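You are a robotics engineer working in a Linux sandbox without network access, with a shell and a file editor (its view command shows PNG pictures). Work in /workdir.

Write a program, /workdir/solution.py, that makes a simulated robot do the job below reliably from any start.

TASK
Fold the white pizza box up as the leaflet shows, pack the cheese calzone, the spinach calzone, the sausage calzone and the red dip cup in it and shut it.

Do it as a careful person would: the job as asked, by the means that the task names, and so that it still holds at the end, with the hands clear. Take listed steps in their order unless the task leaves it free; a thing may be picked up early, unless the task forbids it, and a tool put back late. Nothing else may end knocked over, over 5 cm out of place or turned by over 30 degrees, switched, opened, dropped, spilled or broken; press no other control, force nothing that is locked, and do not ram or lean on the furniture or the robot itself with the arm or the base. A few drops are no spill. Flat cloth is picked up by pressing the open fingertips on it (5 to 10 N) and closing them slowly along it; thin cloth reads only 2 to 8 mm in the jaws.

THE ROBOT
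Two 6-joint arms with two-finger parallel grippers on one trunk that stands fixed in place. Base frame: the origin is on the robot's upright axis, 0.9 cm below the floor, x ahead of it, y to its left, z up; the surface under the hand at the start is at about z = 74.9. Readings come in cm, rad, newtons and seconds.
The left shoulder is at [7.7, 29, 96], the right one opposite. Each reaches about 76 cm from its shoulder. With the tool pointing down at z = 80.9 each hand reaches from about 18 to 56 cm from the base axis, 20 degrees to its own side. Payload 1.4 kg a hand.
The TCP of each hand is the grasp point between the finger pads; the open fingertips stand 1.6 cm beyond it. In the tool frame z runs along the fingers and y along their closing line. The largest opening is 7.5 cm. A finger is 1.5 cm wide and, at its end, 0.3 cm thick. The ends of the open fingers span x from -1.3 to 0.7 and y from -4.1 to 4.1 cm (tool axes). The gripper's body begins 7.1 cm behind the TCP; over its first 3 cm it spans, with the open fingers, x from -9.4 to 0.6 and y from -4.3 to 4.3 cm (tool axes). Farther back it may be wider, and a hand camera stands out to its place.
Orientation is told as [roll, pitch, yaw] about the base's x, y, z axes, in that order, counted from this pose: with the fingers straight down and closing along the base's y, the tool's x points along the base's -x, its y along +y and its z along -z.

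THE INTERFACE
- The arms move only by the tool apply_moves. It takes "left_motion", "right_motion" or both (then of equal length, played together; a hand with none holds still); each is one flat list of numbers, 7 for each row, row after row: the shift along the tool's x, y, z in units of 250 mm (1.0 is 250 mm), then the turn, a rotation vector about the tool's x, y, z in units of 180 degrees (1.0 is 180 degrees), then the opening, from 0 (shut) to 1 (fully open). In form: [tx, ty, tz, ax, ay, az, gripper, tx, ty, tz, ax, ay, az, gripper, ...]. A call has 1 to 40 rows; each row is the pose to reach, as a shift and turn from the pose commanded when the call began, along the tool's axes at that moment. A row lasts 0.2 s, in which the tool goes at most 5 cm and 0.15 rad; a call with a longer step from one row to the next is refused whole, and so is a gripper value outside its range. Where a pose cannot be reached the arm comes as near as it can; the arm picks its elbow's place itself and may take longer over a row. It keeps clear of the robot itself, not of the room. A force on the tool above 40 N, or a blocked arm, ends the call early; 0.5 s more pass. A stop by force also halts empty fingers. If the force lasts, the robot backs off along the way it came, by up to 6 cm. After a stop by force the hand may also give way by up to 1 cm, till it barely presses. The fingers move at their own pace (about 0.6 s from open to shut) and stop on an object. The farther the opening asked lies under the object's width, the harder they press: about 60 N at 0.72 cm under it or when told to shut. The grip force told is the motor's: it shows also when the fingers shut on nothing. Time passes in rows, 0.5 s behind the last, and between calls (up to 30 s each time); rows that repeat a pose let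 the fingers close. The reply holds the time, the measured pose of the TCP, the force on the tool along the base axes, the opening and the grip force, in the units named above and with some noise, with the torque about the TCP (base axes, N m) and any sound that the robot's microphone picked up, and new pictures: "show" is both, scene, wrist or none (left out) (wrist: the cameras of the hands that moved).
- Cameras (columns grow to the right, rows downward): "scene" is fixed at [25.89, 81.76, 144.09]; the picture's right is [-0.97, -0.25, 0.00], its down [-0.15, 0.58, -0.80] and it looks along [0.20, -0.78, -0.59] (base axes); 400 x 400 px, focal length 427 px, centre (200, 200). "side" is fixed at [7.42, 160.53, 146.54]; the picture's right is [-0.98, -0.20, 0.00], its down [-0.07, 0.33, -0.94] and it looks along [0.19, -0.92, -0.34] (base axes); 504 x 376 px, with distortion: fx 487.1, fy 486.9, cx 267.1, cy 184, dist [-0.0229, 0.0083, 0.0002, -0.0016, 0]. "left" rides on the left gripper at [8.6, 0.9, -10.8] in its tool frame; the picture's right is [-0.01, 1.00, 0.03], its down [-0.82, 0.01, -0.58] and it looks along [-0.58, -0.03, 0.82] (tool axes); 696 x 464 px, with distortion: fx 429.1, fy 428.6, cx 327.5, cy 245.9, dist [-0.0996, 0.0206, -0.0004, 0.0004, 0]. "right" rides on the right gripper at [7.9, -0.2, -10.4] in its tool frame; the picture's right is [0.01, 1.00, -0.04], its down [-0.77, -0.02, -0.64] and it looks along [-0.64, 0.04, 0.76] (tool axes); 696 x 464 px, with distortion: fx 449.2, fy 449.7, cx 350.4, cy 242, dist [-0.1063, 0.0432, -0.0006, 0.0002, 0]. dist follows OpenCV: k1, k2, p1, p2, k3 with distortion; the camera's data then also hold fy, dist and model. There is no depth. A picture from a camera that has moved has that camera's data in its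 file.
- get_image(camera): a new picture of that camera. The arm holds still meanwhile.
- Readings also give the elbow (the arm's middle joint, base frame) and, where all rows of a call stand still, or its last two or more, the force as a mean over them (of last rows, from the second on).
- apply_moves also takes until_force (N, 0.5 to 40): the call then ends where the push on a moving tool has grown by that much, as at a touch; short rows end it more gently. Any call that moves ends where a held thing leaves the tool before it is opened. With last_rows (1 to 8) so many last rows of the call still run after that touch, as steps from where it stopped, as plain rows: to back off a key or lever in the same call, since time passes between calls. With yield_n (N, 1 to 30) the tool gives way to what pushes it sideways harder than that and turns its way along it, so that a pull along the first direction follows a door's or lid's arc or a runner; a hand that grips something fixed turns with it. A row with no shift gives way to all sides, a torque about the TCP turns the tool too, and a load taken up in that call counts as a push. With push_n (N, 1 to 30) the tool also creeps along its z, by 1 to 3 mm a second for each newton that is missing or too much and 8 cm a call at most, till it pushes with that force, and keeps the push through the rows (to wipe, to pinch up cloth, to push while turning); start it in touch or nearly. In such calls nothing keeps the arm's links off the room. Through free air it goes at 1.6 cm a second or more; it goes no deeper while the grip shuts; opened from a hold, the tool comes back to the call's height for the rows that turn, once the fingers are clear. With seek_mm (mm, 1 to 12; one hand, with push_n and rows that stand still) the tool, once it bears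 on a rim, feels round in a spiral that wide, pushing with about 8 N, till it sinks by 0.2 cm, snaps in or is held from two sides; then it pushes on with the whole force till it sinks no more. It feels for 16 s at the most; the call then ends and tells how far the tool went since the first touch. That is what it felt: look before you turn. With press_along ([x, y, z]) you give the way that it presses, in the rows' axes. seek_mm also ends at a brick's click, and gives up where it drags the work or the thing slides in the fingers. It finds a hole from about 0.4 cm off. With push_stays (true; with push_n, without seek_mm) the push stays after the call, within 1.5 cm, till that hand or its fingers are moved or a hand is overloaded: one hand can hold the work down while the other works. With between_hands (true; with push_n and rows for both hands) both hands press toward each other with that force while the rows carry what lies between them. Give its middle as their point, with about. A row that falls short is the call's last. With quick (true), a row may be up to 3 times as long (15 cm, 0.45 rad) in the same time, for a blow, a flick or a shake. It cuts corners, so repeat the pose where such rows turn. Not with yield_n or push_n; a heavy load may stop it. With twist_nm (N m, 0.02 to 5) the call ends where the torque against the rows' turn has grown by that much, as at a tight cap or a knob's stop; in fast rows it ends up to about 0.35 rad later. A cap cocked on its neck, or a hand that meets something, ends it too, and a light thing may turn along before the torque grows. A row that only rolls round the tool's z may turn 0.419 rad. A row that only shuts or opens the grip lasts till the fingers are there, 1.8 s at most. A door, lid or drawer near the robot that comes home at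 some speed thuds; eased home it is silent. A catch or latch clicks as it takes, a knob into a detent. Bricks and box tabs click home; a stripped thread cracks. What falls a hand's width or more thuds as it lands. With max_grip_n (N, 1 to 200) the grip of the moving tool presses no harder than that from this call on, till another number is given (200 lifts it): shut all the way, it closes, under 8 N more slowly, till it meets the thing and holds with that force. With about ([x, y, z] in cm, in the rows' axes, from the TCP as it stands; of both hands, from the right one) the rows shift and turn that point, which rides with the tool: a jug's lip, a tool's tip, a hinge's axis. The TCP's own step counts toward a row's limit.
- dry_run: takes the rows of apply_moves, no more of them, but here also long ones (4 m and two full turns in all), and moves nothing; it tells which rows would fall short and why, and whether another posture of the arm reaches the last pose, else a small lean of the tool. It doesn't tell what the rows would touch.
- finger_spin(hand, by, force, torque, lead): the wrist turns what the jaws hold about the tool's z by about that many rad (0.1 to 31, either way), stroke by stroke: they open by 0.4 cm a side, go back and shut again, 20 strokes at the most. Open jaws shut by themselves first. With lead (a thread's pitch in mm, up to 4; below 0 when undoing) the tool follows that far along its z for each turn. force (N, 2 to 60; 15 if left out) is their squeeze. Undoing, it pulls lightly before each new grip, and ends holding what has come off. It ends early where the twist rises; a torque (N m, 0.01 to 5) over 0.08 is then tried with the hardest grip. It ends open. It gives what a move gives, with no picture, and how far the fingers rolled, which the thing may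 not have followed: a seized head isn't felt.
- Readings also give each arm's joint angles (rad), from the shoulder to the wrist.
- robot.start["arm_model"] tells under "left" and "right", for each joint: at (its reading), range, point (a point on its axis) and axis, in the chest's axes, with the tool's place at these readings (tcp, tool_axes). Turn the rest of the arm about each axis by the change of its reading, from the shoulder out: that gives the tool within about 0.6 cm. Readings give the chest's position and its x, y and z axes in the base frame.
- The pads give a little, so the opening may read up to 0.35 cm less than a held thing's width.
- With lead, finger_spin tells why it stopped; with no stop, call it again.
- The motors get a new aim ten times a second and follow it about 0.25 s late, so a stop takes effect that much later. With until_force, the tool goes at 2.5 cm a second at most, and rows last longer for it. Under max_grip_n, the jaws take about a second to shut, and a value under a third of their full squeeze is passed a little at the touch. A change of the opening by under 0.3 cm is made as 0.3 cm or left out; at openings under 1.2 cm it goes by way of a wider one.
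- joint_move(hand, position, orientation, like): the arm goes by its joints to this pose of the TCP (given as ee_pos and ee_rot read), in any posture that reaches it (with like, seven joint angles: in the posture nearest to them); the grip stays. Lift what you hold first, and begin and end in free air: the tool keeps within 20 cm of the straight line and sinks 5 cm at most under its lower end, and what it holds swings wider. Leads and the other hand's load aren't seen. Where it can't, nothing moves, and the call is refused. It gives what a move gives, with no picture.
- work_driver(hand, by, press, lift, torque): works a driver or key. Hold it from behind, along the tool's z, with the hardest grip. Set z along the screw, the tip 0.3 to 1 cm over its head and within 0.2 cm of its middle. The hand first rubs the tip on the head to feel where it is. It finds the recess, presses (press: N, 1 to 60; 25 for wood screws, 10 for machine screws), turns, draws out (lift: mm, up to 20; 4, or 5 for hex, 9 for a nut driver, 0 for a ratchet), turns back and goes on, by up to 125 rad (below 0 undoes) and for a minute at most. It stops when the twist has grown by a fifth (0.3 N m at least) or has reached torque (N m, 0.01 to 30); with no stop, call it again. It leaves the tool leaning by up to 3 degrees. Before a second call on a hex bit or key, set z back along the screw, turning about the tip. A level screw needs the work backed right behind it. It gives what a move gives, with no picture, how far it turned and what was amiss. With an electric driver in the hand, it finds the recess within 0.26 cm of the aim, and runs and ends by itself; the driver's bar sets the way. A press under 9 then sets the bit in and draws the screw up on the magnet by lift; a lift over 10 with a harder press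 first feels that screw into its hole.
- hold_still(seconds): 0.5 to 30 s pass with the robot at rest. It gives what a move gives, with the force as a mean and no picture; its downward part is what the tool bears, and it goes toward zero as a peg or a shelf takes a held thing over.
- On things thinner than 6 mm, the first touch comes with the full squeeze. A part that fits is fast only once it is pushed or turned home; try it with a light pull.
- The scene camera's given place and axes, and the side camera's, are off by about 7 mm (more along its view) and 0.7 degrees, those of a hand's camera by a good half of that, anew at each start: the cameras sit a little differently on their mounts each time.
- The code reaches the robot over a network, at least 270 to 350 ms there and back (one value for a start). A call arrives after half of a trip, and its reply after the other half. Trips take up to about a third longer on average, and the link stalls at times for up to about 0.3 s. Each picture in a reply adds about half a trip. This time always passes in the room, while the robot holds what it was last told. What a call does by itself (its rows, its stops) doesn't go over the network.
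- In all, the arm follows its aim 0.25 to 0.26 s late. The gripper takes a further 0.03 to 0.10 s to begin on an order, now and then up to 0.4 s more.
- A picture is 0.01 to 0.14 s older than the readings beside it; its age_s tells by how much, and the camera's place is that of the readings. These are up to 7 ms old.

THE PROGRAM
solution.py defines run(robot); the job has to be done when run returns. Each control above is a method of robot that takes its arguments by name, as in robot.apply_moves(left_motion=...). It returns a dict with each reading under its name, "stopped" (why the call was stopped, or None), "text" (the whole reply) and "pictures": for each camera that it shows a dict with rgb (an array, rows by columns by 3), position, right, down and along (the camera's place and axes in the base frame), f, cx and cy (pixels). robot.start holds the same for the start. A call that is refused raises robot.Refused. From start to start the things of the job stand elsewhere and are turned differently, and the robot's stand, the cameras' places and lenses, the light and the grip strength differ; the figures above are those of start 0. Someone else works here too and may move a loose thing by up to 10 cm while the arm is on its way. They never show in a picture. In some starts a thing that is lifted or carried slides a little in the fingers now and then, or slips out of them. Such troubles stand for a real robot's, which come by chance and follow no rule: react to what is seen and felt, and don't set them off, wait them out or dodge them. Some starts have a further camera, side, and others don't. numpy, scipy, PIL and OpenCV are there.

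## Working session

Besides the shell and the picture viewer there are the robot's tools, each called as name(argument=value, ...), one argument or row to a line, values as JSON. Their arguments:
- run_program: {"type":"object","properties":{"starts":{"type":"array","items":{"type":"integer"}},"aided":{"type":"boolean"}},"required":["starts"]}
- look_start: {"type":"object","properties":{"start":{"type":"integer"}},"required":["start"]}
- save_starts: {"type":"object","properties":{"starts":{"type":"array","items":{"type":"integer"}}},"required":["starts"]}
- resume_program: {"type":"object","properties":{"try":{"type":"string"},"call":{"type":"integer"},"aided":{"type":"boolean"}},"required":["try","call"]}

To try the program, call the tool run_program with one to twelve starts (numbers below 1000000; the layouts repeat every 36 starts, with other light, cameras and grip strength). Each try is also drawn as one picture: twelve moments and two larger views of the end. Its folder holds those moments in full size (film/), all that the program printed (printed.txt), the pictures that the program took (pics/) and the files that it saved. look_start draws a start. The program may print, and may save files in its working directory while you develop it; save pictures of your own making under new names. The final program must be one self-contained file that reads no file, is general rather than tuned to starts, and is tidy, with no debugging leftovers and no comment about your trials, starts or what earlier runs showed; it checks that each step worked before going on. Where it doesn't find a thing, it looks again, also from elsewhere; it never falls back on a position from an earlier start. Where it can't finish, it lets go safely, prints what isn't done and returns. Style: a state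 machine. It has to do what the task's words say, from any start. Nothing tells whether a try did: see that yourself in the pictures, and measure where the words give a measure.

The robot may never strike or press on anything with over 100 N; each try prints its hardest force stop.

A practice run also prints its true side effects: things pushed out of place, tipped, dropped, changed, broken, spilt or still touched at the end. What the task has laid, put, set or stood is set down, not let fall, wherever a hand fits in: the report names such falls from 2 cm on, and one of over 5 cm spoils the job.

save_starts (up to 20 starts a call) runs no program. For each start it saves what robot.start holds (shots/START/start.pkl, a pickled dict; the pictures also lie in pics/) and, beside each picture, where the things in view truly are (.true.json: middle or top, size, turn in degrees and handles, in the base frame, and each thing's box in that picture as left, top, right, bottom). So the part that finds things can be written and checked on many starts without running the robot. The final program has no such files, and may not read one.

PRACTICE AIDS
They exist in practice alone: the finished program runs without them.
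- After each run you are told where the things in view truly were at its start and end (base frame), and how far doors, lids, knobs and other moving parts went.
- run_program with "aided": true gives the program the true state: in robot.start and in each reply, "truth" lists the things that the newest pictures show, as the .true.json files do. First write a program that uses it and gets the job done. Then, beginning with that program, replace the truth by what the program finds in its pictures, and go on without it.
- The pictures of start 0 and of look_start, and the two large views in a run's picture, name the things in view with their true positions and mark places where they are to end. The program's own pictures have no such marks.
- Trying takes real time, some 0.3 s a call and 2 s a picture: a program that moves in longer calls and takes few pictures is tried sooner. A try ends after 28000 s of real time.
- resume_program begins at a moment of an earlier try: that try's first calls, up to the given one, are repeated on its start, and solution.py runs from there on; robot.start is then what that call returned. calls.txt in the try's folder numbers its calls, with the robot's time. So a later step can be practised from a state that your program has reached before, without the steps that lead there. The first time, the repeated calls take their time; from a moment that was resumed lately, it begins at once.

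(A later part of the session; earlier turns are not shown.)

```bash
cd /workdir && cat dev/e12.py dev/e10.py dev/dev.py dev/log.py
```

```text
def tries(W, f, *a, **k):
    for _ in range(3):
        try:
            if f(W, *a, **k): return
        except Fault as e:
            print(str(e)[:100])
            if str(e).startswith('no'): raise
            for A in W.arms.values(): lift_off(A)


def main(robot):
    W = Dev(robot); W.load()
    move_box(W, frame(rz(177 * DEG), (40.5, 15, W.B[2, 3])))
    tries(W, pinch, 'inner')
    for name in ('front ear+', 'front ear-', 'back ear+', 'back ear-'):
        ear(W, name, 124, 1)
    W.dump()
    A = sweep(W, 'rim', 85, 1)
    W.dump()
    roll_in(W, A)
    W.dump()
def calibrate(W):
    first = [s for s in W.fresh if s.camera in SIDE]
    for A in W.arms.values(): W.park(A)
    W.find_box(shift(41, 7, 74.3), 26, 180, first)
    for A in W.arms.values():
        away(W, A.other); shots = [s for s in first if s.camera == A.name]
        for h, spins in ((15, (0, 180)), (11, (90, 270)), (12, (45, 135, 225, 315))):
            opts = [(t * .01 + abs(y - 3) * .01, [placed(rot(Y * -t * DEG) @ rz(s * DEG) @ DOWN, np.array([0, y, h]))]) for t in (0, 15) for s in spins for y in (-8, 12, 20)]
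            for _, _, i, _ in ranked(W, opts, 7.5, (), [A.name])[:1]:
                A.go(W.B @ opts[i][1][0], 7.5, show='wrist'); W.study(); shots += W.fresh
        A.offset = tool_offset(shots)


def main(robot):
    W = Dev(robot); W.things = W.tthings
    W.things['leaflet'] = (frame(rz(.15), [80, 8, 75]), (-12, -22, 0), (12, 22, 27))
    calibrate(W)
    for name in ('side+', 'side-'):
        for _ in range(3):
            try:
                if pinch(W, name): break
            except Fault as e:
                print(str(e)[:100])
                for A in W.arms.values(): lift_off(A)
        sweep(W, name, 145)
    W.dump()
    for name in ('front ear+', 'front ear-', 'back ear+', 'back ear-'):
        ear(W, name, 148)
    W.dump()
TRUE = {'right side': 'side+', 'left side': 'side-', 'front wall': 'front', 'wall top': 'rim', 'inner wall': 'inner', 'back wall': 'back', 'lid': 'lid', 'lid flap': 'flap',
        'right lid wing': 'wing+', 'left lid wing': 'wing-', 'right front ear': 'front ear+', 'left front ear': 'front ear-', 'right back ear': 'back ear+', 'left back ear': 'back ear-'}
MOCK = False; VERB = 0
def short(n): return n.replace('front ear', 'fe').replace('back ear', 'be')


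class Dev(Cell):
    """Development only: keeps the truth beside the belief."""
    def take(s, o):
        if not hasattr(s, 'tru'): s.tru = {n: 0.0 for n in PANELS}; s.tthings = {}
        T = {t['name']: t for t in o.get('truth', [])}; s.seen = {}
        for k, v in TRUE.items():
            if 'white pizza box ' + k in T: s.seen[v] = s.tru[v] = T['white pizza box ' + k]['now']
        for n, t in T.items():
            if 'pizza' not in n and 'size' in t: s.tthings[n] = (frame(rz(t['yaw'] * DEG), t['centre']), -np.array(t['size']) / 2, np.array(t['size']) / 2)
        s.b = T.get('white pizza box', getattr(s, 'b', None))
        for l in o.get('text', '').split('\n'):
            if 'sound' in l or 'hear' in l or 'click' in l: print('   ##', l)
        return super().take(o)
    def noted(s, shot, fit):
        if fit and (VERB or fit['share'] < .7): print('  look', s.robot.n, shot.camera, round(fit['evidence']), round(fit['share'], 2), fit['move'][:3].round(2))
    def say(s, tag, *arms, only=None):
        print(f'[{s.robot.n}]', tag, *[f'{short(k)}={v:.0f}' + (f'({s.ang[k]:.0f})' if abs(s.ang[k] - v) > 2.5 and not only else '') for k, v in sorted(s.seen.items()) if (abs(v) > 1.5 if only is None else k in only)],
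              *[f'| {a.name[0]} {apply(inv(s.B) @ a.pose(), TIP).round(1)} F{(s.B[:3,:3].T@a.force).round(0)} w{a.width}' for a in arms], '|', *s.b['centre'][:2], s.b['yaw'], s.b['tilt'] or '')
    def dump(s):
        import pickle
        d = {k: v for k, v in s.__dict__.items() if k not in ('robot', 'arms', 'box', 'fresh')}
        pickle.dump(({n: {k: v for k, v in a.__dict__.items() if k not in ('cell', 'chain', 'err')} for n, a in s.arms.items()}, {n: e.weights for n, e in s.box.errors.items()},
                     {k: v for k, v in s.box.__dict__.items() if k != 'errors'}, d), open(f'state{s.robot.n}.pkl', 'wb'))
        print('dump', s.robot.n)
    def load(s):
        import pickle, base64
        A, E, K, d = pickle.loads(base64.b64decode(BLOB)); s.__dict__.update(d); s.box.__dict__.update(K); s.robot.n = BLOB_N
        for n in A: s.arms[n].__dict__.update(A[n])
        for n in E: s.box.errors[n].weights = E[n]
import pickle as _pk, cv2 as _cv, time as _time


class Logged:
    """Development only: records every call and reply."""
    def __init__(s, robot):
        s._r = robot; s.start = robot.start; s.Refused = robot.Refused; s.log = []; s.n = 0; s.tag = ''
        s._add('start', {}, robot.start)
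    def _add(s, name, kw, o):
        d = {k: v for k, v in o.items() if k not in ('pictures',)}
        d['pictures'] = {}
        for c, p in (o.get('pictures') or {}).items():
            p = dict(p); p['png'] = _cv.imencode('.jpg', p.pop('rgb')[:, :, ::-1], [_cv.IMWRITE_JPEG_QUALITY, 98, _cv.IMWRITE_JPEG_SAMPLING_FACTOR, _cv.IMWRITE_JPEG_SAMPLING_FACTOR_444])[1]; d['pictures'][c] = p
        s.log.append(dict(n=s.n, call=name, kw=kw, out=d, tag=s.tag))
    def note(s, **kw): s.log[-1].setdefault('note', {}).update(kw)
    def save(s): _pk.dump(s.log, open('log.pkl', 'wb'))
    def __getattr__(s, name):
        f = getattr(s._r, name)
        def g(**kw):
            o = f(**kw); s.n += 1; s._add(name, kw, o); return o
        return g


def run(robot):
    import traceback
    r = Logged(robot)
    t = _time.process_time()
    try:
        main(r)
    except Exception:
        print(*[l for l in traceback.format_exc().split("\n") if l.strip(" ~^")][-9:],sep="\n")
    r.save()
    print('calls', r.n, 'cpu', round(_time.process_time() - t, 1))
```

```bash
cd /workdir && cat dev/kin.py dev/arm.py dev/cell.py
```

```text
import numpy as np
from scipy.spatial.transform import Rotation as Rot

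DOWN = np.diag([-1.0, 1.0, -1.0])
SIDE = {"left": 1.0, "right": -1.0}
X, Y, Z = np.eye(3)
TIP = np.array([0.1, 0.0, 1.5])
DEG = np.pi / 180


def unit(v):
    v = np.asarray(v, float)
    return v / np.linalg.norm(v)


def rot(v):
    """Rotation matrix of a rotation vector."""
    x, y, z = v
    a = np.sqrt(x * x + y * y + z * z)
    if a < 1e-12:
        return np.eye(3)
    k = np.array([[0, -z, y], [z, 0, -x], [-y, x, 0]]) / a
    return np.eye(3) + np.sin(a) * k + (1 - np.cos(a)) * (k @ k)


def spin(axis, angles):
    """Rotation matrices about one unit axis."""
    x, y, z = axis
    k = np.array([[0, -z, y], [z, 0, -x], [-y, x, 0]])
    a = np.asarray(angles)[..., None, None]
    return np.eye(3) + np.sin(a) * k + (1 - np.cos(a)) * (k @ k)


def rotvec(R):
    return Rot.from_matrix(R).as_rotvec()


def rz(a):
    return rot((0, 0, a))


def wrap(a):
    return (a + np.pi) % (2 * np.pi) - np.pi


def frame(R=None, p=(0, 0, 0)):
    T = np.eye(4)
    if R is not None:
        T[:3, :3] = R
    T[:3, 3] = p
    return T


def inv(T):
    return frame(T[:3, :3].T, -T[:3, :3].T @ T[:3, 3])


def apply(T, P):
    return np.asarray(P, float) @ T[:3, :3].T + T[:3, 3]


def pose_of(pos, rpy):
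    return frame(Rot.from_euler("xyz", rpy).as_matrix() @ DOWN, pos)


def rpy_of(T):
    return Rot.from_matrix(T[:3, :3] @ DOWN).as_euler("xyz")


def hinge(point, axis, angle):
    R = rot(np.asarray(axis, float) * angle)
    return frame(R, point - R @ point)


def shift(*p):
    return frame(None, p)


def between(A, B, t):
    return frame(A[:3, :3] @ rot(t * rotvec(A[:3, :3].T @ B[:3, :3])), A[:3, 3] + t * (B[:3, 3] - A[:3, 3]))


def apart(A, B):
    """Distance and angle between two poses."""
    return np.linalg.norm(A[:3, 3] - B[:3, 3]), np.arccos(np.clip((np.sum(A[:3, :3] * B[:3, :3]) - 1) / 2, -1, 1))


def cross(a, b):
    return np.array([a[1] * b[2] - a[2] * b[1], a[2] * b[0] - a[0] * b[2], a[0] * b[1] - a[1] * b[0]])


def aim(place, along, camera, point=TIP):
    """Tool pose that has its point at place, its fingers along one direction and its camera toward another."""
    z = unit(along)
    y = unit(cross(z, camera))
    R = np.array([cross(y, z), y, z]).T
    return frame(R, np.asarray(place, float) - R @ point)


class Chain:
    """Kinematics of one arm. Angles are kept as for the right arm; the left one's are mirrored."""

    UPPER, FORE, LINK = 26.4, np.array([24.5, 6.0]), 7.4
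    WRIST = np.array([-4.4, 0.0, -16.63])
    FLANGE = np.array([[0.0, 0, 1], [0, 1, 0], [-1, 0, 0]])
    LIVE = [0, 1, 3, 4, 5, 6]
    ZERO = np.array([0, 0, 0, 0, np.pi / 2, 0])

    def __init__(self, name, model):
        s = -SIDE[name]
        self.sign = np.array([s, 1, 1, 1, s, s])
        self.base = np.array([6.0, 30.0 * SIDE[name], 96.0])
        ends = self.sign * (np.array(model["range"])[self.LIVE].T - self.ZERO)
        self.low, self.high = ends.min(0), ends.max(0)

    def angles(self, reading):
        return self.sign * (np.array(reading)[self.LIVE] - self.ZERO)

    def reading(self, q):
        return np.insert(q * self.sign + self.ZERO, 2, 0.0)

    def joints(self, q):
        """Points on the six axes, the axes, and the tool's pose, for joint angles (.., 6)."""
        q = np.moveaxis(q, -1, 0)
        A = spin(Z, q[0])
        y = A[..., 1]
        shoulder = self.base + 2.0 * A[..., 0]
        elbow = shoulder + self.UPPER * (A @ spin(Y, q[1]))[..., 2]
        B = A @ spin(Y, q[1] + q[2] - np.pi / 2)
        pitch = elbow + B @ (self.FORE[0], 0, self.FORE[1])
        C = B @ spin(Y, q[3])
        wrist = pitch + self.LINK * C[..., 0]
        D = C @ spin(Z, -q[4])
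        T = np.zeros(q.shape[1:] + (4, 4))
        T[..., :3, :3] = D @ spin(X, q[5]) @ self.FLANGE
        T[..., :3, 3] = wrist - T[..., :3, :3] @ self.WRIST
        T[..., 3, 3] = 1
        points = np.stack([self.base + 0 * y, shoulder, elbow, pitch, wrist, wrist], -2)
        return points, np.stack([A[..., 2], y, y, y, -C[..., 2], D[..., 0]], -2), T

    def fk(self, q):
        return self.joints(q)[2]

    def jacobian(self, q):
        P, A, T = self.joints(q)
        return np.vstack([np.cross(A, T[:3, 3] - P).T, A.T])

    def ik(self, T):
        """Joint angles for tool poses (.., 4, 4), and how far (rad) they stay inside their ranges."""
        R = T[..., :3, :3]
        x, y, z = np.moveaxis(T[..., :3, 3] + R @ self.WRIST - self.base, -1, 0)
        q0 = np.arctan2(y, x)
        M = R @ self.FLANGE.T
        c, s = np.cos(q0)[..., None], np.sin(q0)[..., None]
        ahead, aside = c * M[..., 0, :] + s * M[..., 1, :], c * M[..., 1, :] - s * M[..., 0, :]
        phi = np.arctan2(-M[..., 2, 0], ahead[..., 0])
        r = np.hypot(x, y) - 2.0 - self.LINK * np.cos(phi)
        h = z + self.LINK * np.sin(phi)
        fore = np.hypot(*self.FORE)
        c = (r * r + h * h - self.UPPER ** 2 - fore ** 2) / (2 * self.UPPER * fore)
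        bend = np.arccos(np.clip(c, -1, 1))
        q1 = np.arctan2(r, h) - np.arctan2(fore * np.sin(bend), self.UPPER + fore * np.cos(bend))
        q2 = bend + np.arctan2(self.FORE[1], self.FORE[0])
        q = np.stack([q0, q1, q2, wrap(phi - q1 - q2 + np.pi / 2), -np.arcsin(np.clip(aside[..., 0], -1, 1)),
                      np.arctan2(-aside[..., 2], aside[..., 1])], -1)
        straight = np.where(c < 1, bend - 0.3, 0.7 - c)
        return q, np.minimum(np.minimum(q - self.low, self.high - q).min(-1), straight)
class Fault(Exception):
    """A step did not go as planned."""


class Arm:
    """Moves one arm. Poses are true ones; the motors' friction and the reading's error are allowed for."""

    DEAD = np.array([0.0055, 0.0055, 0.0035, 0.018, 0.017, 0.013])
    SAG = np.array([0, 0.004, 0.0025, 0.001, 0, 0])
    STIFF = np.array([80.0, 80, 80, 15, 10, 10])

    def __init__(self, cell, name):
        self.cell, self.name = cell, name
        self.chain = Chain(name, cell.robot.start["arm_model"][name])
        self.err = Errors(self.chain)
        self.offset = np.eye(4)
        self.trim = np.zeros((2, 6))
        self.update(cell.robot.start)
        self.grip = self.width / 7.5
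        self.restart()

    def restart(self):
        self.cmd, self.goal = self.read.copy(), self.q.copy()
        self.way, self.load = np.zeros(6), np.zeros(6)

    def resume(self):
        """A stop cancels the commands of both arms; one that was pressing takes its push up again."""
        before, self.cmd = self.cmd, self.read.copy()
        if self.load.any():
            self.send([between(self.cmd, before, 0.5), before])

    def accept(self):
        """Takes the place where the arm has got to as its goal."""
        self.goal = self.q.copy()

    def update(self, reply):
        if self.name + "_ee_pos" in reply:
            self.read = pose_of(reply[self.name + "_ee_pos"], reply[self.name + "_ee_rot"])
            self.q = self.chain.ik(self.read)[0]
            self.width = reply[self.name + "_grip_width"]
            self.squeeze = reply[self.name + "_gripper_force"]
            self.force = np.array(reply[self.name + "_contact_force"])

    @property
    def other(self):
        return self.cell.arms["left" if self.name == "right" else "right"]

    def pose(self):
        return self.err.true(self.read) @ self.offset

    def reading(self, T):
        """What is read when the tool truly stands at T."""
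        return self.err.read(T @ inv(self.offset))

    def spheres(self):
        return arm_spheres(self.chain, self.chain.ik(self.pose())[0], self.width)

    def aims(self, Q, push=(0, 0, 0), spot=TIP):
        """Poses to command for these joint angles, so that the tool's spot pushes with that force."""
        out, before = [], self.load
        for k, q in enumerate(Q):
            way = np.clip(self.way + (q - self.goal) / 0.003, -1, 1)
            full = np.r_[push, cross(self.chain.fk(q)[:3, :3] @ spot, push)]
            load = before + (full - before) * min(1, (k + 1) / min(len(Q), 3))
            # Under a hard push the motors take up their friction slowly, or the force read jumps.
            n = int(np.abs(way - self.way)[:3].max() / 0.6) + 1 if np.linalg.norm(push) > 10 else 1
            for t in np.arange(1, n + 1) / n:
                p, w, f = (a + t * (b - a) for a, b in ((self.goal, q), (self.way, way), (self.load, load)))
                J = self.chain.jacobian(p)
                friction = w * (self.DEAD + 0.00055 * np.abs(J[2])) + ((1 - w) * self.trim[0] + (1 + w) * self.trim[1]) / 2
                out.append(self.chain.fk(p + friction - self.SAG + J.T @ f / 100 / self.STIFF))
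            self.goal, self.way, self.load = q, way, load
        return out

    def join(self, aims):
        """Fills in aims where a step would be too long for one row."""
        out = []
        for A, B in zip([self.cmd] + aims, aims):
            d, a = apart(A, B)
            n = int(max(d / 4.8, a / 0.145)) + 1
            out += [between(A, B, (i + 1) / n) for i in range(n)]
        return out

    def send(self, aims, width=None, hold=1, loose=False, **options):
        """Plays the aims. The opening goes to width (cm), or through a list of widths."""
        aims = self.join(aims + [aims[-1] if aims else self.cmd] * hold)
        grips = np.atleast_1d(self.grip if width is None else np.divide(width, 7.5))
        grips = np.interp(np.arange(len(aims)), np.linspace(0, max(len(aims) - hold - 1, 1), len(grips)), grips)
        show = options.pop("show", "none")
        for k in range(0, len(aims), 40):
            rows = []
            for T, self.grip in zip(aims[k:k + 40], grips[k:]):
                D = inv(self.cmd) @ T
                rows += [*(D[:3, 3] / 25), *(rotvec(D[:3, :3]) / np.pi), self.grip]
            reply = self.cell.call("apply_moves", **{self.name + "_motion": [float(v) for v in rows]},
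                                   show=show if k + 40 >= len(aims) else "none", **options)
            self.cmd = T
            if reply["stopped"]:
                self.other.resume()
            if "held thing left" in (reply["stopped"] or "") and loose:
                self.cmd = self.read.copy()
                done = int(reply["stopped"].split("row ")[1].split()[0])
                rest = aims[min(k + done, len(aims) - 1):]
                return self.send(rest, grips[min(k + done, len(aims) - 1):] * 7.5, 0, loose, show=show, **options)
            if reply["stopped"] or "out of reach" in reply["text"]:
                self.restart()
                raise Fault(f"{self.name} arm: " + (reply["stopped"] or reply["text"].split("out of reach")[1][:150]))
        return reply

    def line(self, poses, step=1.5, turn=0.1, push=(0, 0, 0), spot=TIP, **options):
        """Straight lines through the poses."""
        path, A = [], self.chain.fk(self.goal)
        for T in np.reshape(poses, (-1, 4, 4)):
            B = self.reading(T)
            d, a = apart(A, B)
            n = int(max(d / step, a / turn) - 1e-6) + 1
            path += [between(A, B, (i + 1) / n) for i in range(n)]
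            A = B
        Q, room = self.chain.ik(np.array(path))
        if room.min() < 0.0:
            raise Fault(f"{self.name} arm: the way is out of its range {Q[room.argmin()].round(2)}")
        return self.send(self.aims(Q, push, spot), **options)

    def jaws(self, width, rows=3, **options):
        return self.send([], width, rows, **options)

    def adapt(self, rate):
        """Learns each joint's friction, in the way that it last went, from how far it stayed short."""
        short = np.clip(self.goal - self.q, -0.02, 0.02) * (np.abs(self.way) > 0.9)
        self.trim[(self.way > 0).astype(int), range(6)] += rate * short

    def settle(self, within=0.15, tries=3):
        """In free air, takes out what the arm has stayed short of its goal."""
        for _ in range(tries):
            d, a = apart(self.read, self.chain.fk(self.goal))
            if d < within and a < 0.015:
                break
            self.adapt(0.9)
            short = self.goal - self.q
            self.way = np.where(np.abs(short) > 0.003, np.sign(short), self.way)
            self.send(self.aims([self.goal]))

    def go(self, T, width=None, **options):
        """Goes to a pose through free air."""
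        end, room = self.chain.ik(self.reading(T))
        if room < 0:
            raise Fault(f"{self.name} arm: the pose is out of its range {end.round(2)}")
        gap = self.cell.gauge(self, max(self.width, width or 0))
        self.trim *= 0.5
        Q = [q for a, b in self.route(self.goal, end, gap) for q in self.steps(a, b, 3.4, 0.115)]
        return self.send(self.aims(Q), width, **options)

    def steps(self, a, b, step, turn):
        T = self.chain.fk(np.linspace(a, b, 5))
        d, w = np.max([apart(A, B) for A, B in zip(T, T[1:])], 0) * 4
        return np.linspace(a, b, int(max(d / step, w / turn)) + 2)[1:]

    def route(self, start, end, gap):
        """Legs in joint space that keep clear of everything; the ends may lie closer than the rest."""
        ends = [(self.chain.fk(q), min(gap(q) - 0.3, 2.5)) for q in (start, end)]

        def clear(a, b):
            Q = self.steps(a, b, 1.5, 0.08)
            P = self.chain.fk(Q)[:, :3, 3]
            need = np.min([g + 0.2 * np.linalg.norm(P - T[:3, 3], axis=1) for T, g in ends], 0)
            return (gap(Q) > np.minimum(need, 2.5)).all()

        def raised(q, T):
            ways = [T @ shift(0, 0, -back) for back in (0, 4)]
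            Q, room = self.chain.ik(np.array([shift(0, 0, up) @ A for up in (5, 10) for A in ways]))
            return [p for p in Q[room > 0.05] if clear(q, p)]

        if clear(start, end):
            return [(start, end)]
        trees = [[[q]] + [[q, p] for p in raised(q, T)] for q, (T, _) in zip((start, end), ends)]
        for a in trees[0]:
            for b in trees[1]:
                if clear(a[-1], b[-1]):
                    return list(zip(a + b[::-1], (a + b[::-1])[1:]))
        rng = np.random.default_rng(0)
        for k in range(1500):
            target = np.clip(start + (end - start) * rng.random() + rng.normal(0, 0.6, 6),
                             self.chain.low + 0.1, self.chain.high - 0.1)
            joined = []
            for tree in trees[::1 if k % 2 else -1]:
                near = min(tree, key=lambda p: np.linalg.norm(p[-1] - target))
                if not joined:
                    target = near[-1] + (target - near[-1]) * min(1, 0.7 / np.linalg.norm(target - near[-1]))
                if self.chain.ik(self.chain.fk(target))[1] < 0.05 or not clear(near[-1], target):
                    break
                tree.append(near + [target])
                joined.append(tree)
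            if len(joined) == 2:
                nodes, legs = trees[0][-1] + trees[1][-1][-2::-1], []
                while len(nodes) > 1:
                    far = next(j for j in range(len(nodes) - 1, 0, -1) if j == 1 or clear(nodes[0], nodes[j]))
                    legs.append((nodes[0], nodes[far]))
                    nodes = nodes[far:]
                return legs
        raise Fault(f"{self.name} arm: no free way")
import itertools


class Cell:
    """The robot and what it knows of the things before it."""

    def __init__(self, robot):
        self.robot = robot
        self.arms = {name: Arm(self, name) for name in SIDE}
        self.box = Belief({"scene": Errors(), **{name: arm.err for name, arm in self.arms.items()}})
        self.things = {}
        self.take(robot.start)

    @property
    def B(self):
        return self.box.B

    @property
    def ang(self):
        return self.box.angles

    @property
    def table(self):
        return self.B[2, 3] - CARD / 2

    def call(self, control, **arguments):
        return self.take(getattr(self.robot, control)(**arguments))

    def take(self, reply):
        for arm in self.arms.values():
            arm.update(reply)
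        self.fresh = [self.shot(p, c) for c, p in (reply.get("pictures") or {}).items() if c in self.box.errors]
        return reply

    def shot(self, picture, camera):
        shot = Shot(picture, camera, self.arms[camera].read if camera in SIDE else None)
        self.box.place(shot)
        for name, arm in self.arms.items():
            shot.hide(arm.spheres(), 0.4 if name == camera else 1.0)
        shot.hide_block(*TRUNK[0])
        return shot

    def snap(self, camera):
        self.call("get_image", camera=camera)
        return self.fresh[0]

    def study(self, shots=None):
        """Learns from the pictures that agree with the box as it is known; tells whether all did."""
        good = True
        for shot in self.fresh if shots is None else shots:
            fit = self.box.fit(shot)
            if fit and fit["evidence"] > 12 and fit["share"] > 0.6:
                self.box.learn(shot, fit)
            elif fit and fit["share"] <= 0.6:
                good = False
            self.noted(shot, fit)
        return good

    def noted(self, shot, fit):
        pass

    def find_box(self, around, span, turn, others=()):
        """Searches the scene picture for the box; the other pictures help to choose."""
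        shot, trials = self.snap("scene"), []
        for T in search_box(shot, around, self.ang, span, turn):
            trial = copy.deepcopy(self.box)
            trial.B, evidence = T, 0
            trial.loosen(2, 3)
            for s in (shot, *others):
                fit = trial.fit(s)
                if fit:
                    trial.learn(s, fit)
                    evidence += fit["evidence"]
            trials.append((evidence, T))
        evidence, T = max(trials, key=lambda t: t[0])
        if evidence < 50:
            raise Fault("the box is not in sight")
        self.box.B = T
        self.box.loosen(2, 3)
        self.study([shot, *others])

    def measure(self, name, low, high, shots=None):
        """Finds the angle of a crease between these bounds."""
        shots = [s for s in shots or self.fresh if s.camera in SIDE]
        self.box.doubt[name] = 5.0

        def evidence(a):
            return sum(fit["evidence"] for fit in (self.box.fit(s, {**self.ang, name: a}) for s in shots) if fit)

        self.ang[name] = max(np.linspace(low, high, int((high - low) / 7) + 2), key=evidence)
        self.study(shots)
        return self.ang[name]

    def fixed(self):
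        return TRUNK + list(self.things.values())

    def gauge(self, arm, width):
        """A function that tells how far the arm, at given joint angles, stays from everything."""
        blocks = Blocks(self.fixed() + list(box_blocks(self.B, self.ang).values()))
        other = arm.other.spheres()[BULK]

        def gap(q):
            S = arm_spheres(arm.chain, q, width)
            own = np.linalg.norm(S[..., -17:-16, :3] - S[..., -15:-3, :3], axis=-1) - S[..., -15:-3, 3] - 2
            return np.min([blocks.gap(S), (S[..., 2] - S[..., 3]).min(-1) - self.table,
                           gap_between(S[..., BULK, :], other) - 0.5, own.min(-1)], 0)

        return gap

    def park(self, arm, **options):
        s = SIDE[arm.name]
        arm.go(pose_of([27, 44 * s, 97], [0, -0.15, 0.5 * s]), 7.5, **options)
```

```bash
cd /workdir && cat dev/box.py dev/solid.py dev/cam.py
```

```text
CARD = 0.28


def both(half):
    """An outline that is symmetric in x, from its half at x > 0 (listed by rising y)."""
    return half + [(-x, y) for x, y in half[::-1]]


def _panels():
    """name: (parent, point on the crease, crease axis, outline), all on the flat blank."""
    P = {
        "base": (None, (0, 0), (1, 0), both([(10.16, -10.66), (10.16, 10.66)])),
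        "front": ("base", (0, -10.66), (-1, 0), both([(10.3, -15.97), (10.3, -10.66)])),
        "rim": ("front", (0, -15.97), (-1, 0), both([(10.0, -16.65), (10.0, -15.97)])),
        "inner": ("rim", (0, -16.65), (-1, 0), both([(4.0, -21.92), (4.15, -22.2), (7.25, -22.2),
                                                     (7.4, -21.92), (9.7, -21.92), (9.95, -16.65)])),
        "back": ("base", (0, 10.66), (1, 0), both([(10.16, 10.66), (10.16, 15.96)])),
        "lid": ("back", (0, 15.96), (1, 0), both([(9.7, 15.96), (9.7, 36.26)])),
        "flap": ("lid", (0, 36.26), (1, 0), both([(9.15, 36.26), (7.95, 40.72)])),
    }
    side = [(10.16, -10.32), (15.48, -10.32), (15.48, 10.32), (10.16, 10.32)]
    ear = [(10.45, 10.32), (15.28, 10.32), (15.28, 14.35), (14.25, 16.3), (10.45, 16.3)]
    wing = [(9.7, 16.7), (10.6, 16.85), (11.5, 17.35), (12.4, 18.3), (13.25, 19.6), (14.12, 21.45),
            (14.12, 33.9), (9.7, 35.45)]
    for s, tag in ((1, "+"), (-1, "-")):
        P["side" + tag] = ("base", (10.16 * s, 0), (0, -s), [(x * s, y) for x, y in side][::s])
        P["wing" + tag] = ("lid", (9.7 * s, 0), (0, -s), [(x * s, y) for x, y in wing][::s])
        for e, end in ((1, "back ear"), (-1, "front ear")):
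            P[end + tag] = ("side" + tag, (0, 10.32 * e), (e, 0), [(x * s, y * e) for x, y in ear][::s * e])
    return {n: (a, np.r_[p, 0.0], np.r_[d, 0.0], np.array(o)) for n, (a, p, d, o) in P.items()}


PANELS = _panels()
SLOTS = [np.array([(3.8, -10.25), (7.4, -10.25), (7.4, -9.8), (3.8, -9.8)]) - (dx, 0) for dx in (0, 11.2)]


def unfold(angles):
    """Pose of each panel (flat blank -> box frame) for these crease angles, in degrees."""
    T = {}
    for name, (parent, point, axis, _) in PANELS.items():
        T[name] = T[parent] @ hinge(point, axis, np.radians(angles.get(name, 0.0))) if parent else np.eye(4)
    return T


def within(outline, P):
    """Which of the points P (.., 2) lie inside the outline."""
    x, y = P[..., 0], P[..., 1]
    hit = np.zeros(x.shape, bool)
    for (ax, ay), (bx, by) in zip(outline, np.roll(outline, -1, 0)):
        if ay != by:
            hit ^= ((ay > y) != (by > y)) & (x < ax + (y - ay) * (bx - ax) / (by - ay))
    return hit


def rim_points(outline, step, inset=0.35):
    """Points along an anticlockwise outline, with their outward normals."""
    P, N = [], []
    for a, b in zip(outline, np.roll(outline, -1, 0)):
        length = np.linalg.norm(b - a)
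        if length > 2 * inset:
            t = (b - a) / length
            for s in np.linspace(inset, length - inset, max(1, int(length / step))):
                P.append(a + t * s)
                N.append((t[1], -t[0]))
    return np.array(P), np.array(N)


def crease(name, angles={}):
    """Frame on a panel's crease, in the box frame: x runs on from the parent panel, y along the crease."""
    parent, point, axis, _ = PANELS[name]
    return unfold(angles)[parent] @ frame(np.array([cross(Z, axis), -axis, Z]).T, point)


def family(name):
    """The panel and all that hang on it."""
    out = [name]
    for n, (parent, *_) in PANELS.items():
        if parent in out:
            out.append(n)
    return out


def bent(degrees):
    """The turn of a panel about its crease, in the crease's frame."""
    return frame(rot((0, -degrees * DEG, 0)))


def depth_of(name):
    """How far a panel reaches from its crease."""
    _, point, axis, outline = PANELS[name]
    return ((outline - point[:2]) @ cross(Z, axis)[:2]).max()


def box_blocks(B, angles):
    return {n: (B @ T, np.r_[PANELS[n][3].min(0), -CARD / 2], np.r_[PANELS[n][3].max(0), CARD / 2])
            for n, T in unfold(angles).items()}
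from scipy.spatial.distance import cdist


def _finger():
    """Spheres (x, y outward from the pad, z, radius) that fill one finger."""
    S = []
    for z, back, thick in ((1.3, -0.4, 0.3), (0.8, -0.8, 0.34), (0.1, -1.3, 0.45), (-0.8, -2.2, 0.65), (-1.9, -3.3, 0.9),
                           (-3.2, -4.9, 1.3), (-4.6, -7.5, 1.7), (-6.0, -9.4, 2.2)):
        r = thick / 2
        S += [(x, r, z, r) for x in np.linspace(0.7 - r, back + r, int((0.7 - back) / (1.4 * thick)) + 2)]
    return np.array(S)


FINGER = _finger()
PALM = np.array([(-4.4, 0, z, 3.0) for z in (-11.0, -13.5, -16.0, -18.5)]
                + [(x, y, -8.1, 1.2) for x in (-8.3, -5.7, -3.1, -0.5) for y in (-3.3, -1.1, 1.1, 3.3)]
                + [(x, 0, -12.3, 0.7) for x in (0.0, 2.0, 4.0, 6.0)] + [(8.8, 0, -11.6, 2.0), (-8.3, 0, -10, 1.5)])


def hand_spheres(width):
    """Spheres of the whole hand in the tool frame, the fingers first."""
    one = FINGER + (0, width / 2, 0, 0)
    return np.vstack([one, one * (1, -1, 1, 1), PALM])


def arm_spheres(chain, q, width):
    """Spheres (.., n, 4) of the hand, the upper arm, the forearm and the wrist, in the base frame."""
    P, A, T = chain.joints(q)
    shoulder, elbow, pitch, wrist = (P[..., k:k + 1, :] for k in range(1, 5))
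    across, up = A[..., 1:2, :], -A[..., 4:5, :]
    hand = hand_spheres(width)
    knee = elbow + 0.057 * (pitch - elbow) - 0.231 * np.cross(across, pitch - elbow)
    t = np.linspace(0, 1, 7)[:, None]
    centres = np.concatenate([hand[:, :3] @ np.swapaxes(T[..., :3, :3], -1, -2) + T[..., None, :3, 3],
                              shoulder + t[1:] * (elbow - shoulder), knee + t * (pitch - knee),
                              wrist + 6.5 * up, pitch + 3.0 * up + 0.3 * (wrist - pitch)], -2)
    radii = np.r_[hand[:, 3], [4.0] * 7, [3.4] * 5, 3.8, 3.6, 3.0]
    return np.concatenate([centres, radii[:, None] + 0 * centres[..., :1]], -1)


BULK = np.r_[np.tile(FINGER[:, 2] < -2.5, 2), np.ones(len(PALM) + 15, bool)]


def gap_between(A, B):
    """Least distance of the spheres A (.., n, 4) from the spheres B (m, 4)."""
    d = (cdist(A[..., :3].reshape(-1, 3), B[:, :3]) - B[:, 3]).min(1)
    return (d.reshape(A.shape[:-1]) - A[..., 3]).min(-1)


class Blocks:
    """Obstacles as turned blocks, each given as (pose, low corner, high corner)."""

    def __init__(self, blocks):
        self.R = np.array([T[:3, :3] for T, _, _ in blocks])
        self.middle = np.array([apply(T, np.add(a, b) / 2) for T, a, b in blocks])
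        self.half = np.array([np.subtract(b, a) / 2 for _, a, b in blocks])

    def gap(self, S):
        """Least distance of the spheres (.., n, 4) from the blocks."""
        P, least = S[..., :3].reshape(-1, 3), np.inf
        for R, middle, half in zip(self.R, self.middle, self.half):
            d = np.abs((P - middle) @ R) - half
            out = np.maximum(d, 0)
            deep = np.minimum(np.maximum(np.maximum(d[:, 0], d[:, 1]), d[:, 2]), 0)
            least = np.minimum(least, np.sqrt(np.einsum("ij,ij->i", out, out)) + deep)
        return (least.reshape(S.shape[:-1]) - S[..., 3]).min(-1)


TRUNK = [(np.eye(4), (-8, -45, 79), (18, 45, 88.3)), (np.eye(4), (-8, -7, 0), (8, 7, 81)),
         (np.eye(4), (-3, -3, 80), (3, 3, 200))]
import copy

import cv2


class Shot:
    """A picture with its lens and the camera's pose (columns: right, down, along)."""

    def __init__(self, pic, camera, read=None):
        self.rgb = np.ascontiguousarray(pic["rgb"])
        self.K = np.array([[pic["f"], 0, pic["cx"] - 0.5], [0, pic.get("fy", pic["f"]), pic["cy"] - 0.5], [0, 0, 1]])
        self.dist = np.array(pic.get("dist", np.zeros(5)), float)
        u, _, vt = np.linalg.svd(np.array([pic["right"], pic["down"], pic["along"]], float).T)
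        self.T = frame(u @ vt, pic["position"])
        self.size = np.array(self.rgb.shape[1::-1])
        self.grey = cv2.cvtColor(self.rgb, cv2.COLOR_RGB2GRAY).astype(np.float32)
        self.light = np.log(cv2.GaussianBlur(self.grey, (0, 0), 0.7) + 40)
        self.hidden = np.zeros_like(self.grey)
        self.camera, self.read = camera, self.T if read is None else read
        self.mount = inv(self.read) @ self.T

    def hide(self, spheres, margin):
        """Marks what these spheres cover."""
        C = apply(inv(self.T), spheres[:, :3])
        for (u, v), c, r in zip(self.pixels(C), C, spheres[:, 3] + margin):
            if c[2] > r + 2 and np.hypot(*c[:2]) < 1.25 * c[2] + r:
                cv2.circle(self.hidden, (int(u), int(v)), int(self.K[0, 0] * r * np.linalg.norm(c) / c[2] ** 2), 1, -1)

    def hide_block(self, T, low, high):
        P = apply(T, np.stack(np.meshgrid(*np.linspace(low, high, 6).T), -1).reshape(-1, 3))
        uv = self.project(P)
        uv = uv[(np.abs(uv - self.size / 2) < 1.3 * self.K[0, 0]).all(1)]
        if len(uv) > 2:
            cv2.fillConvexPoly(self.hidden, cv2.convexHull(uv.astype(np.int32)), 1)

    def pixels(self, C):
        """Pixels of points given in the camera's own frame; far outside for what is out of view."""
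        z = np.maximum(C[..., 2], 1e-3)
        x, y = C[..., 0] / z, C[..., 1] / z
        k1, k2, p1, p2, k3 = self.dist
        r = np.minimum(x * x + y * y, 1.6)
        s = 1 + r * (k1 + r * (k2 + r * k3))
        u = x * s + 2 * p1 * x * y + p2 * (r + 2 * x * x)
        v = y * s + p1 * (r + 2 * y * y) + 2 * p2 * x * y
        uv = np.stack([self.K[0, 0] * u + self.K[0, 2], self.K[1, 1] * v + self.K[1, 2]], -1)
        return np.where(C[..., 2:] > 0.5, np.clip(uv, -9e3, 9e3), -9e3)

    def project(self, P, T=None):
        return self.pixels(apply(inv(self.T if T is None else T), P))

    def rays(self, uv, T=None):
        xy = cv2.undistortPoints(np.asarray(uv, float).reshape(-1, 1, 2), self.K, self.dist)[:, 0]
        return np.c_[xy, np.ones(len(xy))] @ (self.T if T is None else T)[:3, :3].T

    def on_level(self, uv, z, T=None):
        T = self.T if T is None else T
        d = self.rays(uv, T)
        return T[:3, 3] + d * ((z - T[2, 3]) / np.minimum(d[:, 2], -1e-3))[:, None]

    def inside(self, uv, margin=2):
        return ((uv > margin) & (uv < self.size - 1 - margin)).all(-1)


def sample(image, uv):
    uv = np.asarray(uv, np.float32)
    return cv2.remap(image, uv[..., 0], uv[..., 1], cv2.INTER_LINEAR, borderMode=cv2.BORDER_REPLICATE)
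```

resume_program(
  try="039_start18",
  call=90,
  aided=true,
)

```text
start 18: the program ran to its end; ended at 575 s after 157 calls; force stops 1, the hardest at 46 N; side effects: calzone box front is still touched; calzone box inner is still touched; calzone box lid is still touched; picture: runs/045_start18/film.png
truly, at the start (base frame, cm): white pizza box middle [39.9, 17.2, 74.6], turned 179.0 degrees; cheese calzone middle [41.4, 52.7, 75.5], turned -9.0 degrees; white pizza box inside top [39.9, 17.0, 74.7], turned 179.0 degrees; spinach calzone middle [53.3, 48.8, 75.5], turned 56.0 degrees; sausage calzone middle [35.0, -42.9, 75.5], turned 136.0 degrees; red dip cup middle [29.2, -29.8, 75.7], turned 164.0 degrees; white pizza box right front ear middle [27.4, 30.8, 74.6], turned to -0.0 degrees (shut 90.0, open 0.0); white pizza box right side middle [27.1, 17.5, 74.6], turned to 0.0 degrees (shut 90.0, open 0.0); white pizza box front wall middle [40.2, 30.5, 74.6], turned to -0.0 degrees (shut 90.0, open 0.0); white pizza box wall top middle [40.3, 33.5, 74.6], turned to -0.0 degrees (shut 90.0, open 0.0); white pizza box inner wall middle [40.4, 36.4, 74.6], turned to 0.0 degrees (shut 90.0, open 0.0); white pizza box lid flap middle [39.0, -21.3, 74.6], turned to 0.0 degrees (shut 90.0, open 0.0); white pizza box right back ear middle [26.8, 4.3, 74.6], turned to 0.0 degrees (shut 90.0, open 0.0); white pizza box left front ear middle [53.0, 30.1, 74.6], turned to -0.0 degrees (shut 90.0, open 0.0); white pizza box back wall middle [39.6, 3.9, 74.6], turned to -0.0 degrees (shut 90.0, open 0.0); white pizza box left side middle [52.7, 16.9, 74.6], turned to 0.0 degrees (shut 90.0, open 0.0)
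truly, at the end (base frame, cm): white pizza box middle [40.4, 14.7, 74.6], turned 179.0 degrees; cheese calzone middle [41.4, 52.7, 75.5], turned -9.0 degrees; white pizza box inside top [40.4, 14.5, 74.7], turned 179.0 degrees; spinach calzone middle [53.3, 48.8, 75.5], turned 56.0 degrees; sausage calzone middle [35.0, -42.9, 75.5], turned 136.0 degrees; red dip cup middle [29.2, -29.8, 75.7], turned 164.0 degrees; white pizza box wall top middle [40.6, 25.1, 80.2], turned to 8.1 degrees (shut 90.0, open 0.0); white pizza box inner wall middle [40.5, 22.5, 80.1], turned to 90.2 degrees (shut 90.0, open 0.0); white pizza box front wall middle [40.6, 25.3, 77.3], turned to 91.3 degrees (shut 90.0, open 0.0); white pizza box back wall middle [40.1, 1.3, 74.6], turned to -0.0 degrees (shut 90.0, open 0.0); white pizza box lid middle [39.8, -11.5, 74.6], turned to 0.0 degrees (shut 90.0, open 0.0); white pizza box left front ear middle [48.8, 22.8, 77.4], turned to 132.5 degrees (shut 90.0, open 0.0); white pizza box right front ear middle [33.0, 24.5, 77.5], turned to 102.8 degrees (shut 90.0, open 0.0); white pizza box right back ear middle [32.4, 3.4, 77.5], turned to 67.1 degrees (shut 90.0, open 0.0); white pizza box left back ear middle [47.7, 3.3, 77.5], turned to 72.4 degrees (shut 90.0, open 0.0); white pizza box left side middle [50.7, 14.4, 77.2], turned to 85.0 degrees (shut 90.0, open 0.0)
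truly, parts that move: white pizza box right front ear turns from 90 (shut) to 0 (open) degrees: -0 at the start, -0.8 to 135.8 on the way, 102.8 at the end; white pizza box right side turns from 90 (shut) to 0 (open) degrees: 0 at the start, 0 to 90.8 on the way, 79 at the end; white pizza box front wall turns from 90 (shut) to 0 (open) degrees: -0 at the start, -0.2 to 92.5 on the way, 91.3 at the end; white pizza box wall top turns from 90 (shut) to 0 (open) degrees: -0 at the start, -0.3 to 13.8 on the way, 8.1 at the end; white pizza box inner wall turns from 90 (shut) to 0 (open) degrees: 0 at the start, 0 to 93 on the way, 90.2 at the end; white pizza box lid flap turns from 90 (shut) to 0 (open) degrees: 0 at the start, 0 to 0 on the way, 0 at the end; white pizza box right back ear turns from 90 (shut) to 0 (open) degrees: 0 at the start, -0.8 to 122.4 on the way, 67.1 at the end; white pizza box left front ear turns from 90 (shut) to 0 (open) degrees: -0 at the start, -0.8 to 136.8 on the way, 132.5 at the end
[97] move l ('side+', 0, -1, 0) 1.0 w0.21 [40.5 15.3] side+=80 side-=80(74) | 41.5 15.4 177.0 
[106] pinch inner l (0, 1, 0, 36) 0.5 i[-1.8  0.   0.4] w5.11 g6 o0.0 4.83 peak 25.6 inner=6 side+=80 side-=80(75) | 41.4 15.2 177.0 
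[115] pinch inner l (0, 1, 0, 46) 0.5 i[-1.8 -0.1  0.4] w5.11 g5 o-0.1 4.78 peak 42.3 inner=16(20) side+=80 side-=80(76) | 41.4 15.0 177.0 
[131] ear front ear+ l 0 0.9  11:13,87 33:28,90 58:50,91 81:74,90 106:100,82 127:123,82 x0.0 side 81.7 fe+=67 inner=16 side+=79 | 41.4 15.0 177.0 
[150] ear front ear- l 15 0.9  7:2,80 27:21,82 39:22,82 66:47,82 95:86,78 120:126,72 x0.2 side 71.6 fe-=70 inner=16 side-=72 | 40.4 14.7 179.0 
[165] ear back ear+ l 15 0.8  16:12,82 41:27,86 67:58,87 93:89,82 120:122,80 x0.0 side 79.9 be+=67 fe+=67 side+=79 side-=72 | 40.4 14.7 179.0 
[183] ear back ear- r 15 0.5  16:2,72 40:25,79 65:55,80 94:95,75 125:133,75 x0.0 side 74.8 be-=73 fe+=67 fe-=70 inner=16 side+=79 side-=75 | 40.4 14.7 179.0 
dump 183
[224] sweep rim l (0, 1, 0, -20, -20) [ 0. 19.] 1.0  34:-0,5,27 52:5,9,35 67:12,12,39 76:15,13,42 77:15,13,42 78:15,13,42 78:16,13,42 80:16,13,42 x2.9 rest 1;  43/0.7:8,4,28 64:12,8,36 76:16,11,40 78:17,11,40 80:17,11,40 x1.1 rest 1;  43/0.9:8,4,27 66:13,8,36 77:16,10,40 80:18,10,40 81:18,10,40 x1.0 rest 2; be-=72 front=5 fe+=67 fe-=69 inner=22(19) | 40.4 14.7 179.0 
dump 224
[244] roll (-20, 1, 0, 18) 0.9 30/0.8:5,1,22 43:5,4,28 55:5,8,38 72:6,12,54 90:15,12,66 103:28,12,70 118/0.7:38,12,86 135/0.8:56,11,93 170:90,10,88 178:92,12,86 179:92,13,84 178:92,14,84 179:92,14,84 179:92,14,84 181:92,13,84 x2.9 front=92 fe+=135 fe-=136 inner=84 rim=13 | l [ -0.1 -10.1   4.3] F[ 7. -9. 29.] w7.43 | 40.4 14.7 179.0 
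[245] step front=92 fe+=135 fe-=136 inner=86 rim=12 side-=86 | l [-0.3 -8.6  5.4] F[ 1. -4. 10.] w4.53 | 40.4 14.7 179.0 
  File "solution.py", line 1336, in main
    roll_in(W, A)
  File "solution.py", line 1271, in roll_in
    A.line([W.B @ p[0] for p in P], 9, 1, push, width=[p[2] for p in P], loose=True, show='both'); say('step')
  File "solution.py", line 826, in line
    return self.send(self.aims(Q, push, spot), **options)
  File "solution.py", line 811, in send
    raise Fault(f"{self.name} arm: " + (reply["stopped"] or reply["text"].split("out of reach")[1][:150]))
<run_path>.Fault: left arm: stopped in row 5 (left hand): the force on the tool passed its limit at 46 N (the readings are from after the stop); the commanded pose is now the measured one
calls 247 cpu 7.8
```

View /workdir/runs/045_start18/film.png

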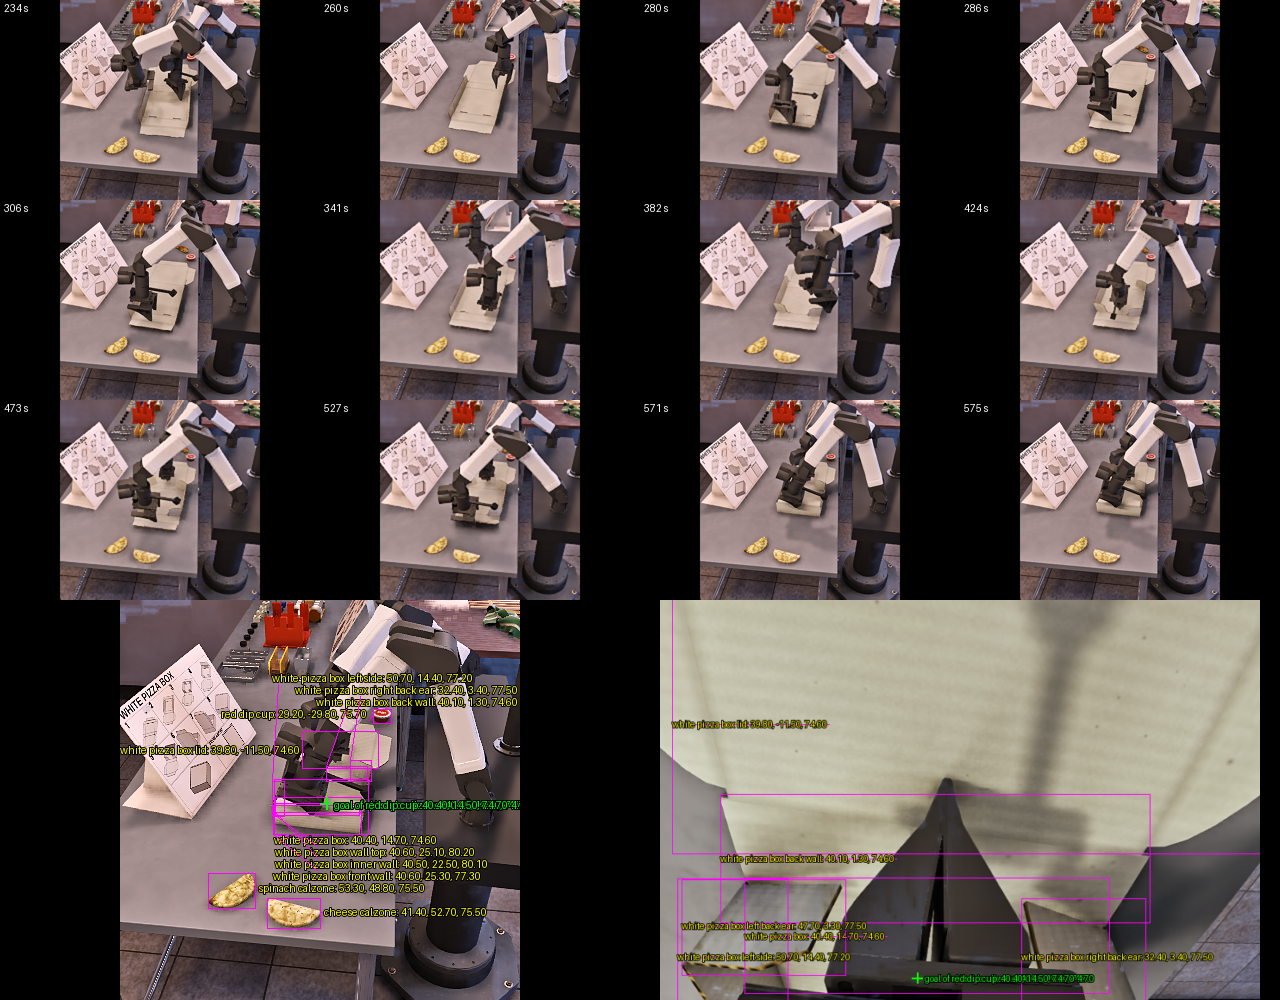

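```bash
cd /workdir && cat tmp/f.py && ls runs/045_start18 runs/045_start18/film && ls runs/045_start18/pics | tail -20
```

```text
exec(open('/workdir/tmp/rp.py').read())
d,a,b=sys.argv[1],int(sys.argv[2]),int(sys.argv[3]); names=sys.argv[4:] or ['side+']; shots=[]; ims=[]; lab=[]
def hook(W,e):
    for n,sh in shots: ims.append(wire(W,sh)); lab.append(str(n))
    shots.clear()
    if W.robot.n<a: return
    shots.extend((W.robot.n,s) for s in W.fresh)
    for h,A in W.arms.items():
        if h+'_motion' in e['kw']:
            T=inv(W.B)@A.pose(); m=e['kw'][h+'_motion']; o=e['out']
            print(W.robot.n,h[0],len(m)//7,apply(T,TIP).round(1),'z',T[:2,2].round(2),'F',(W.B[:3,:3].T@A.force).round(0),'w',round(m[-1]*7.5,1),A.width,'g',round(A.squeeze),*[W.tru.get(n) for n in names],'|',*W.b['centre'][:2],W.b['tilt'] or '',(o['stopped'] or '')[:60])
replay(d,hook,b)
if ims: mont(ims[-9:],'tmp/a.png',3,.7,lab[-9:])
runs/045_start18:
calls.txt
film
film.png
log.pkl
pics
printed.txt
solution.py
state183.pkl
state224.pkl

runs/045_start18/film:
00_234s.png
01_260s.png
02_280s.png
03_286s.png
04_306s.png
05_341s.png
06_382s.png
07_424s.png
08_473s.png
09_527s.png
10_571s.png
11_575s.png
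221_right.json
221_right.png
227_left.json
227_left.png
242_left.json
242_left.png
254_left.json
254_left.png
266_left.json
266_left.png
267_left.json
267_left.png
288_left.json
288_left.png
288_scene.json
288_scene.png
289_left.json
289_left.png
289_scene.json
289_scene.png
```

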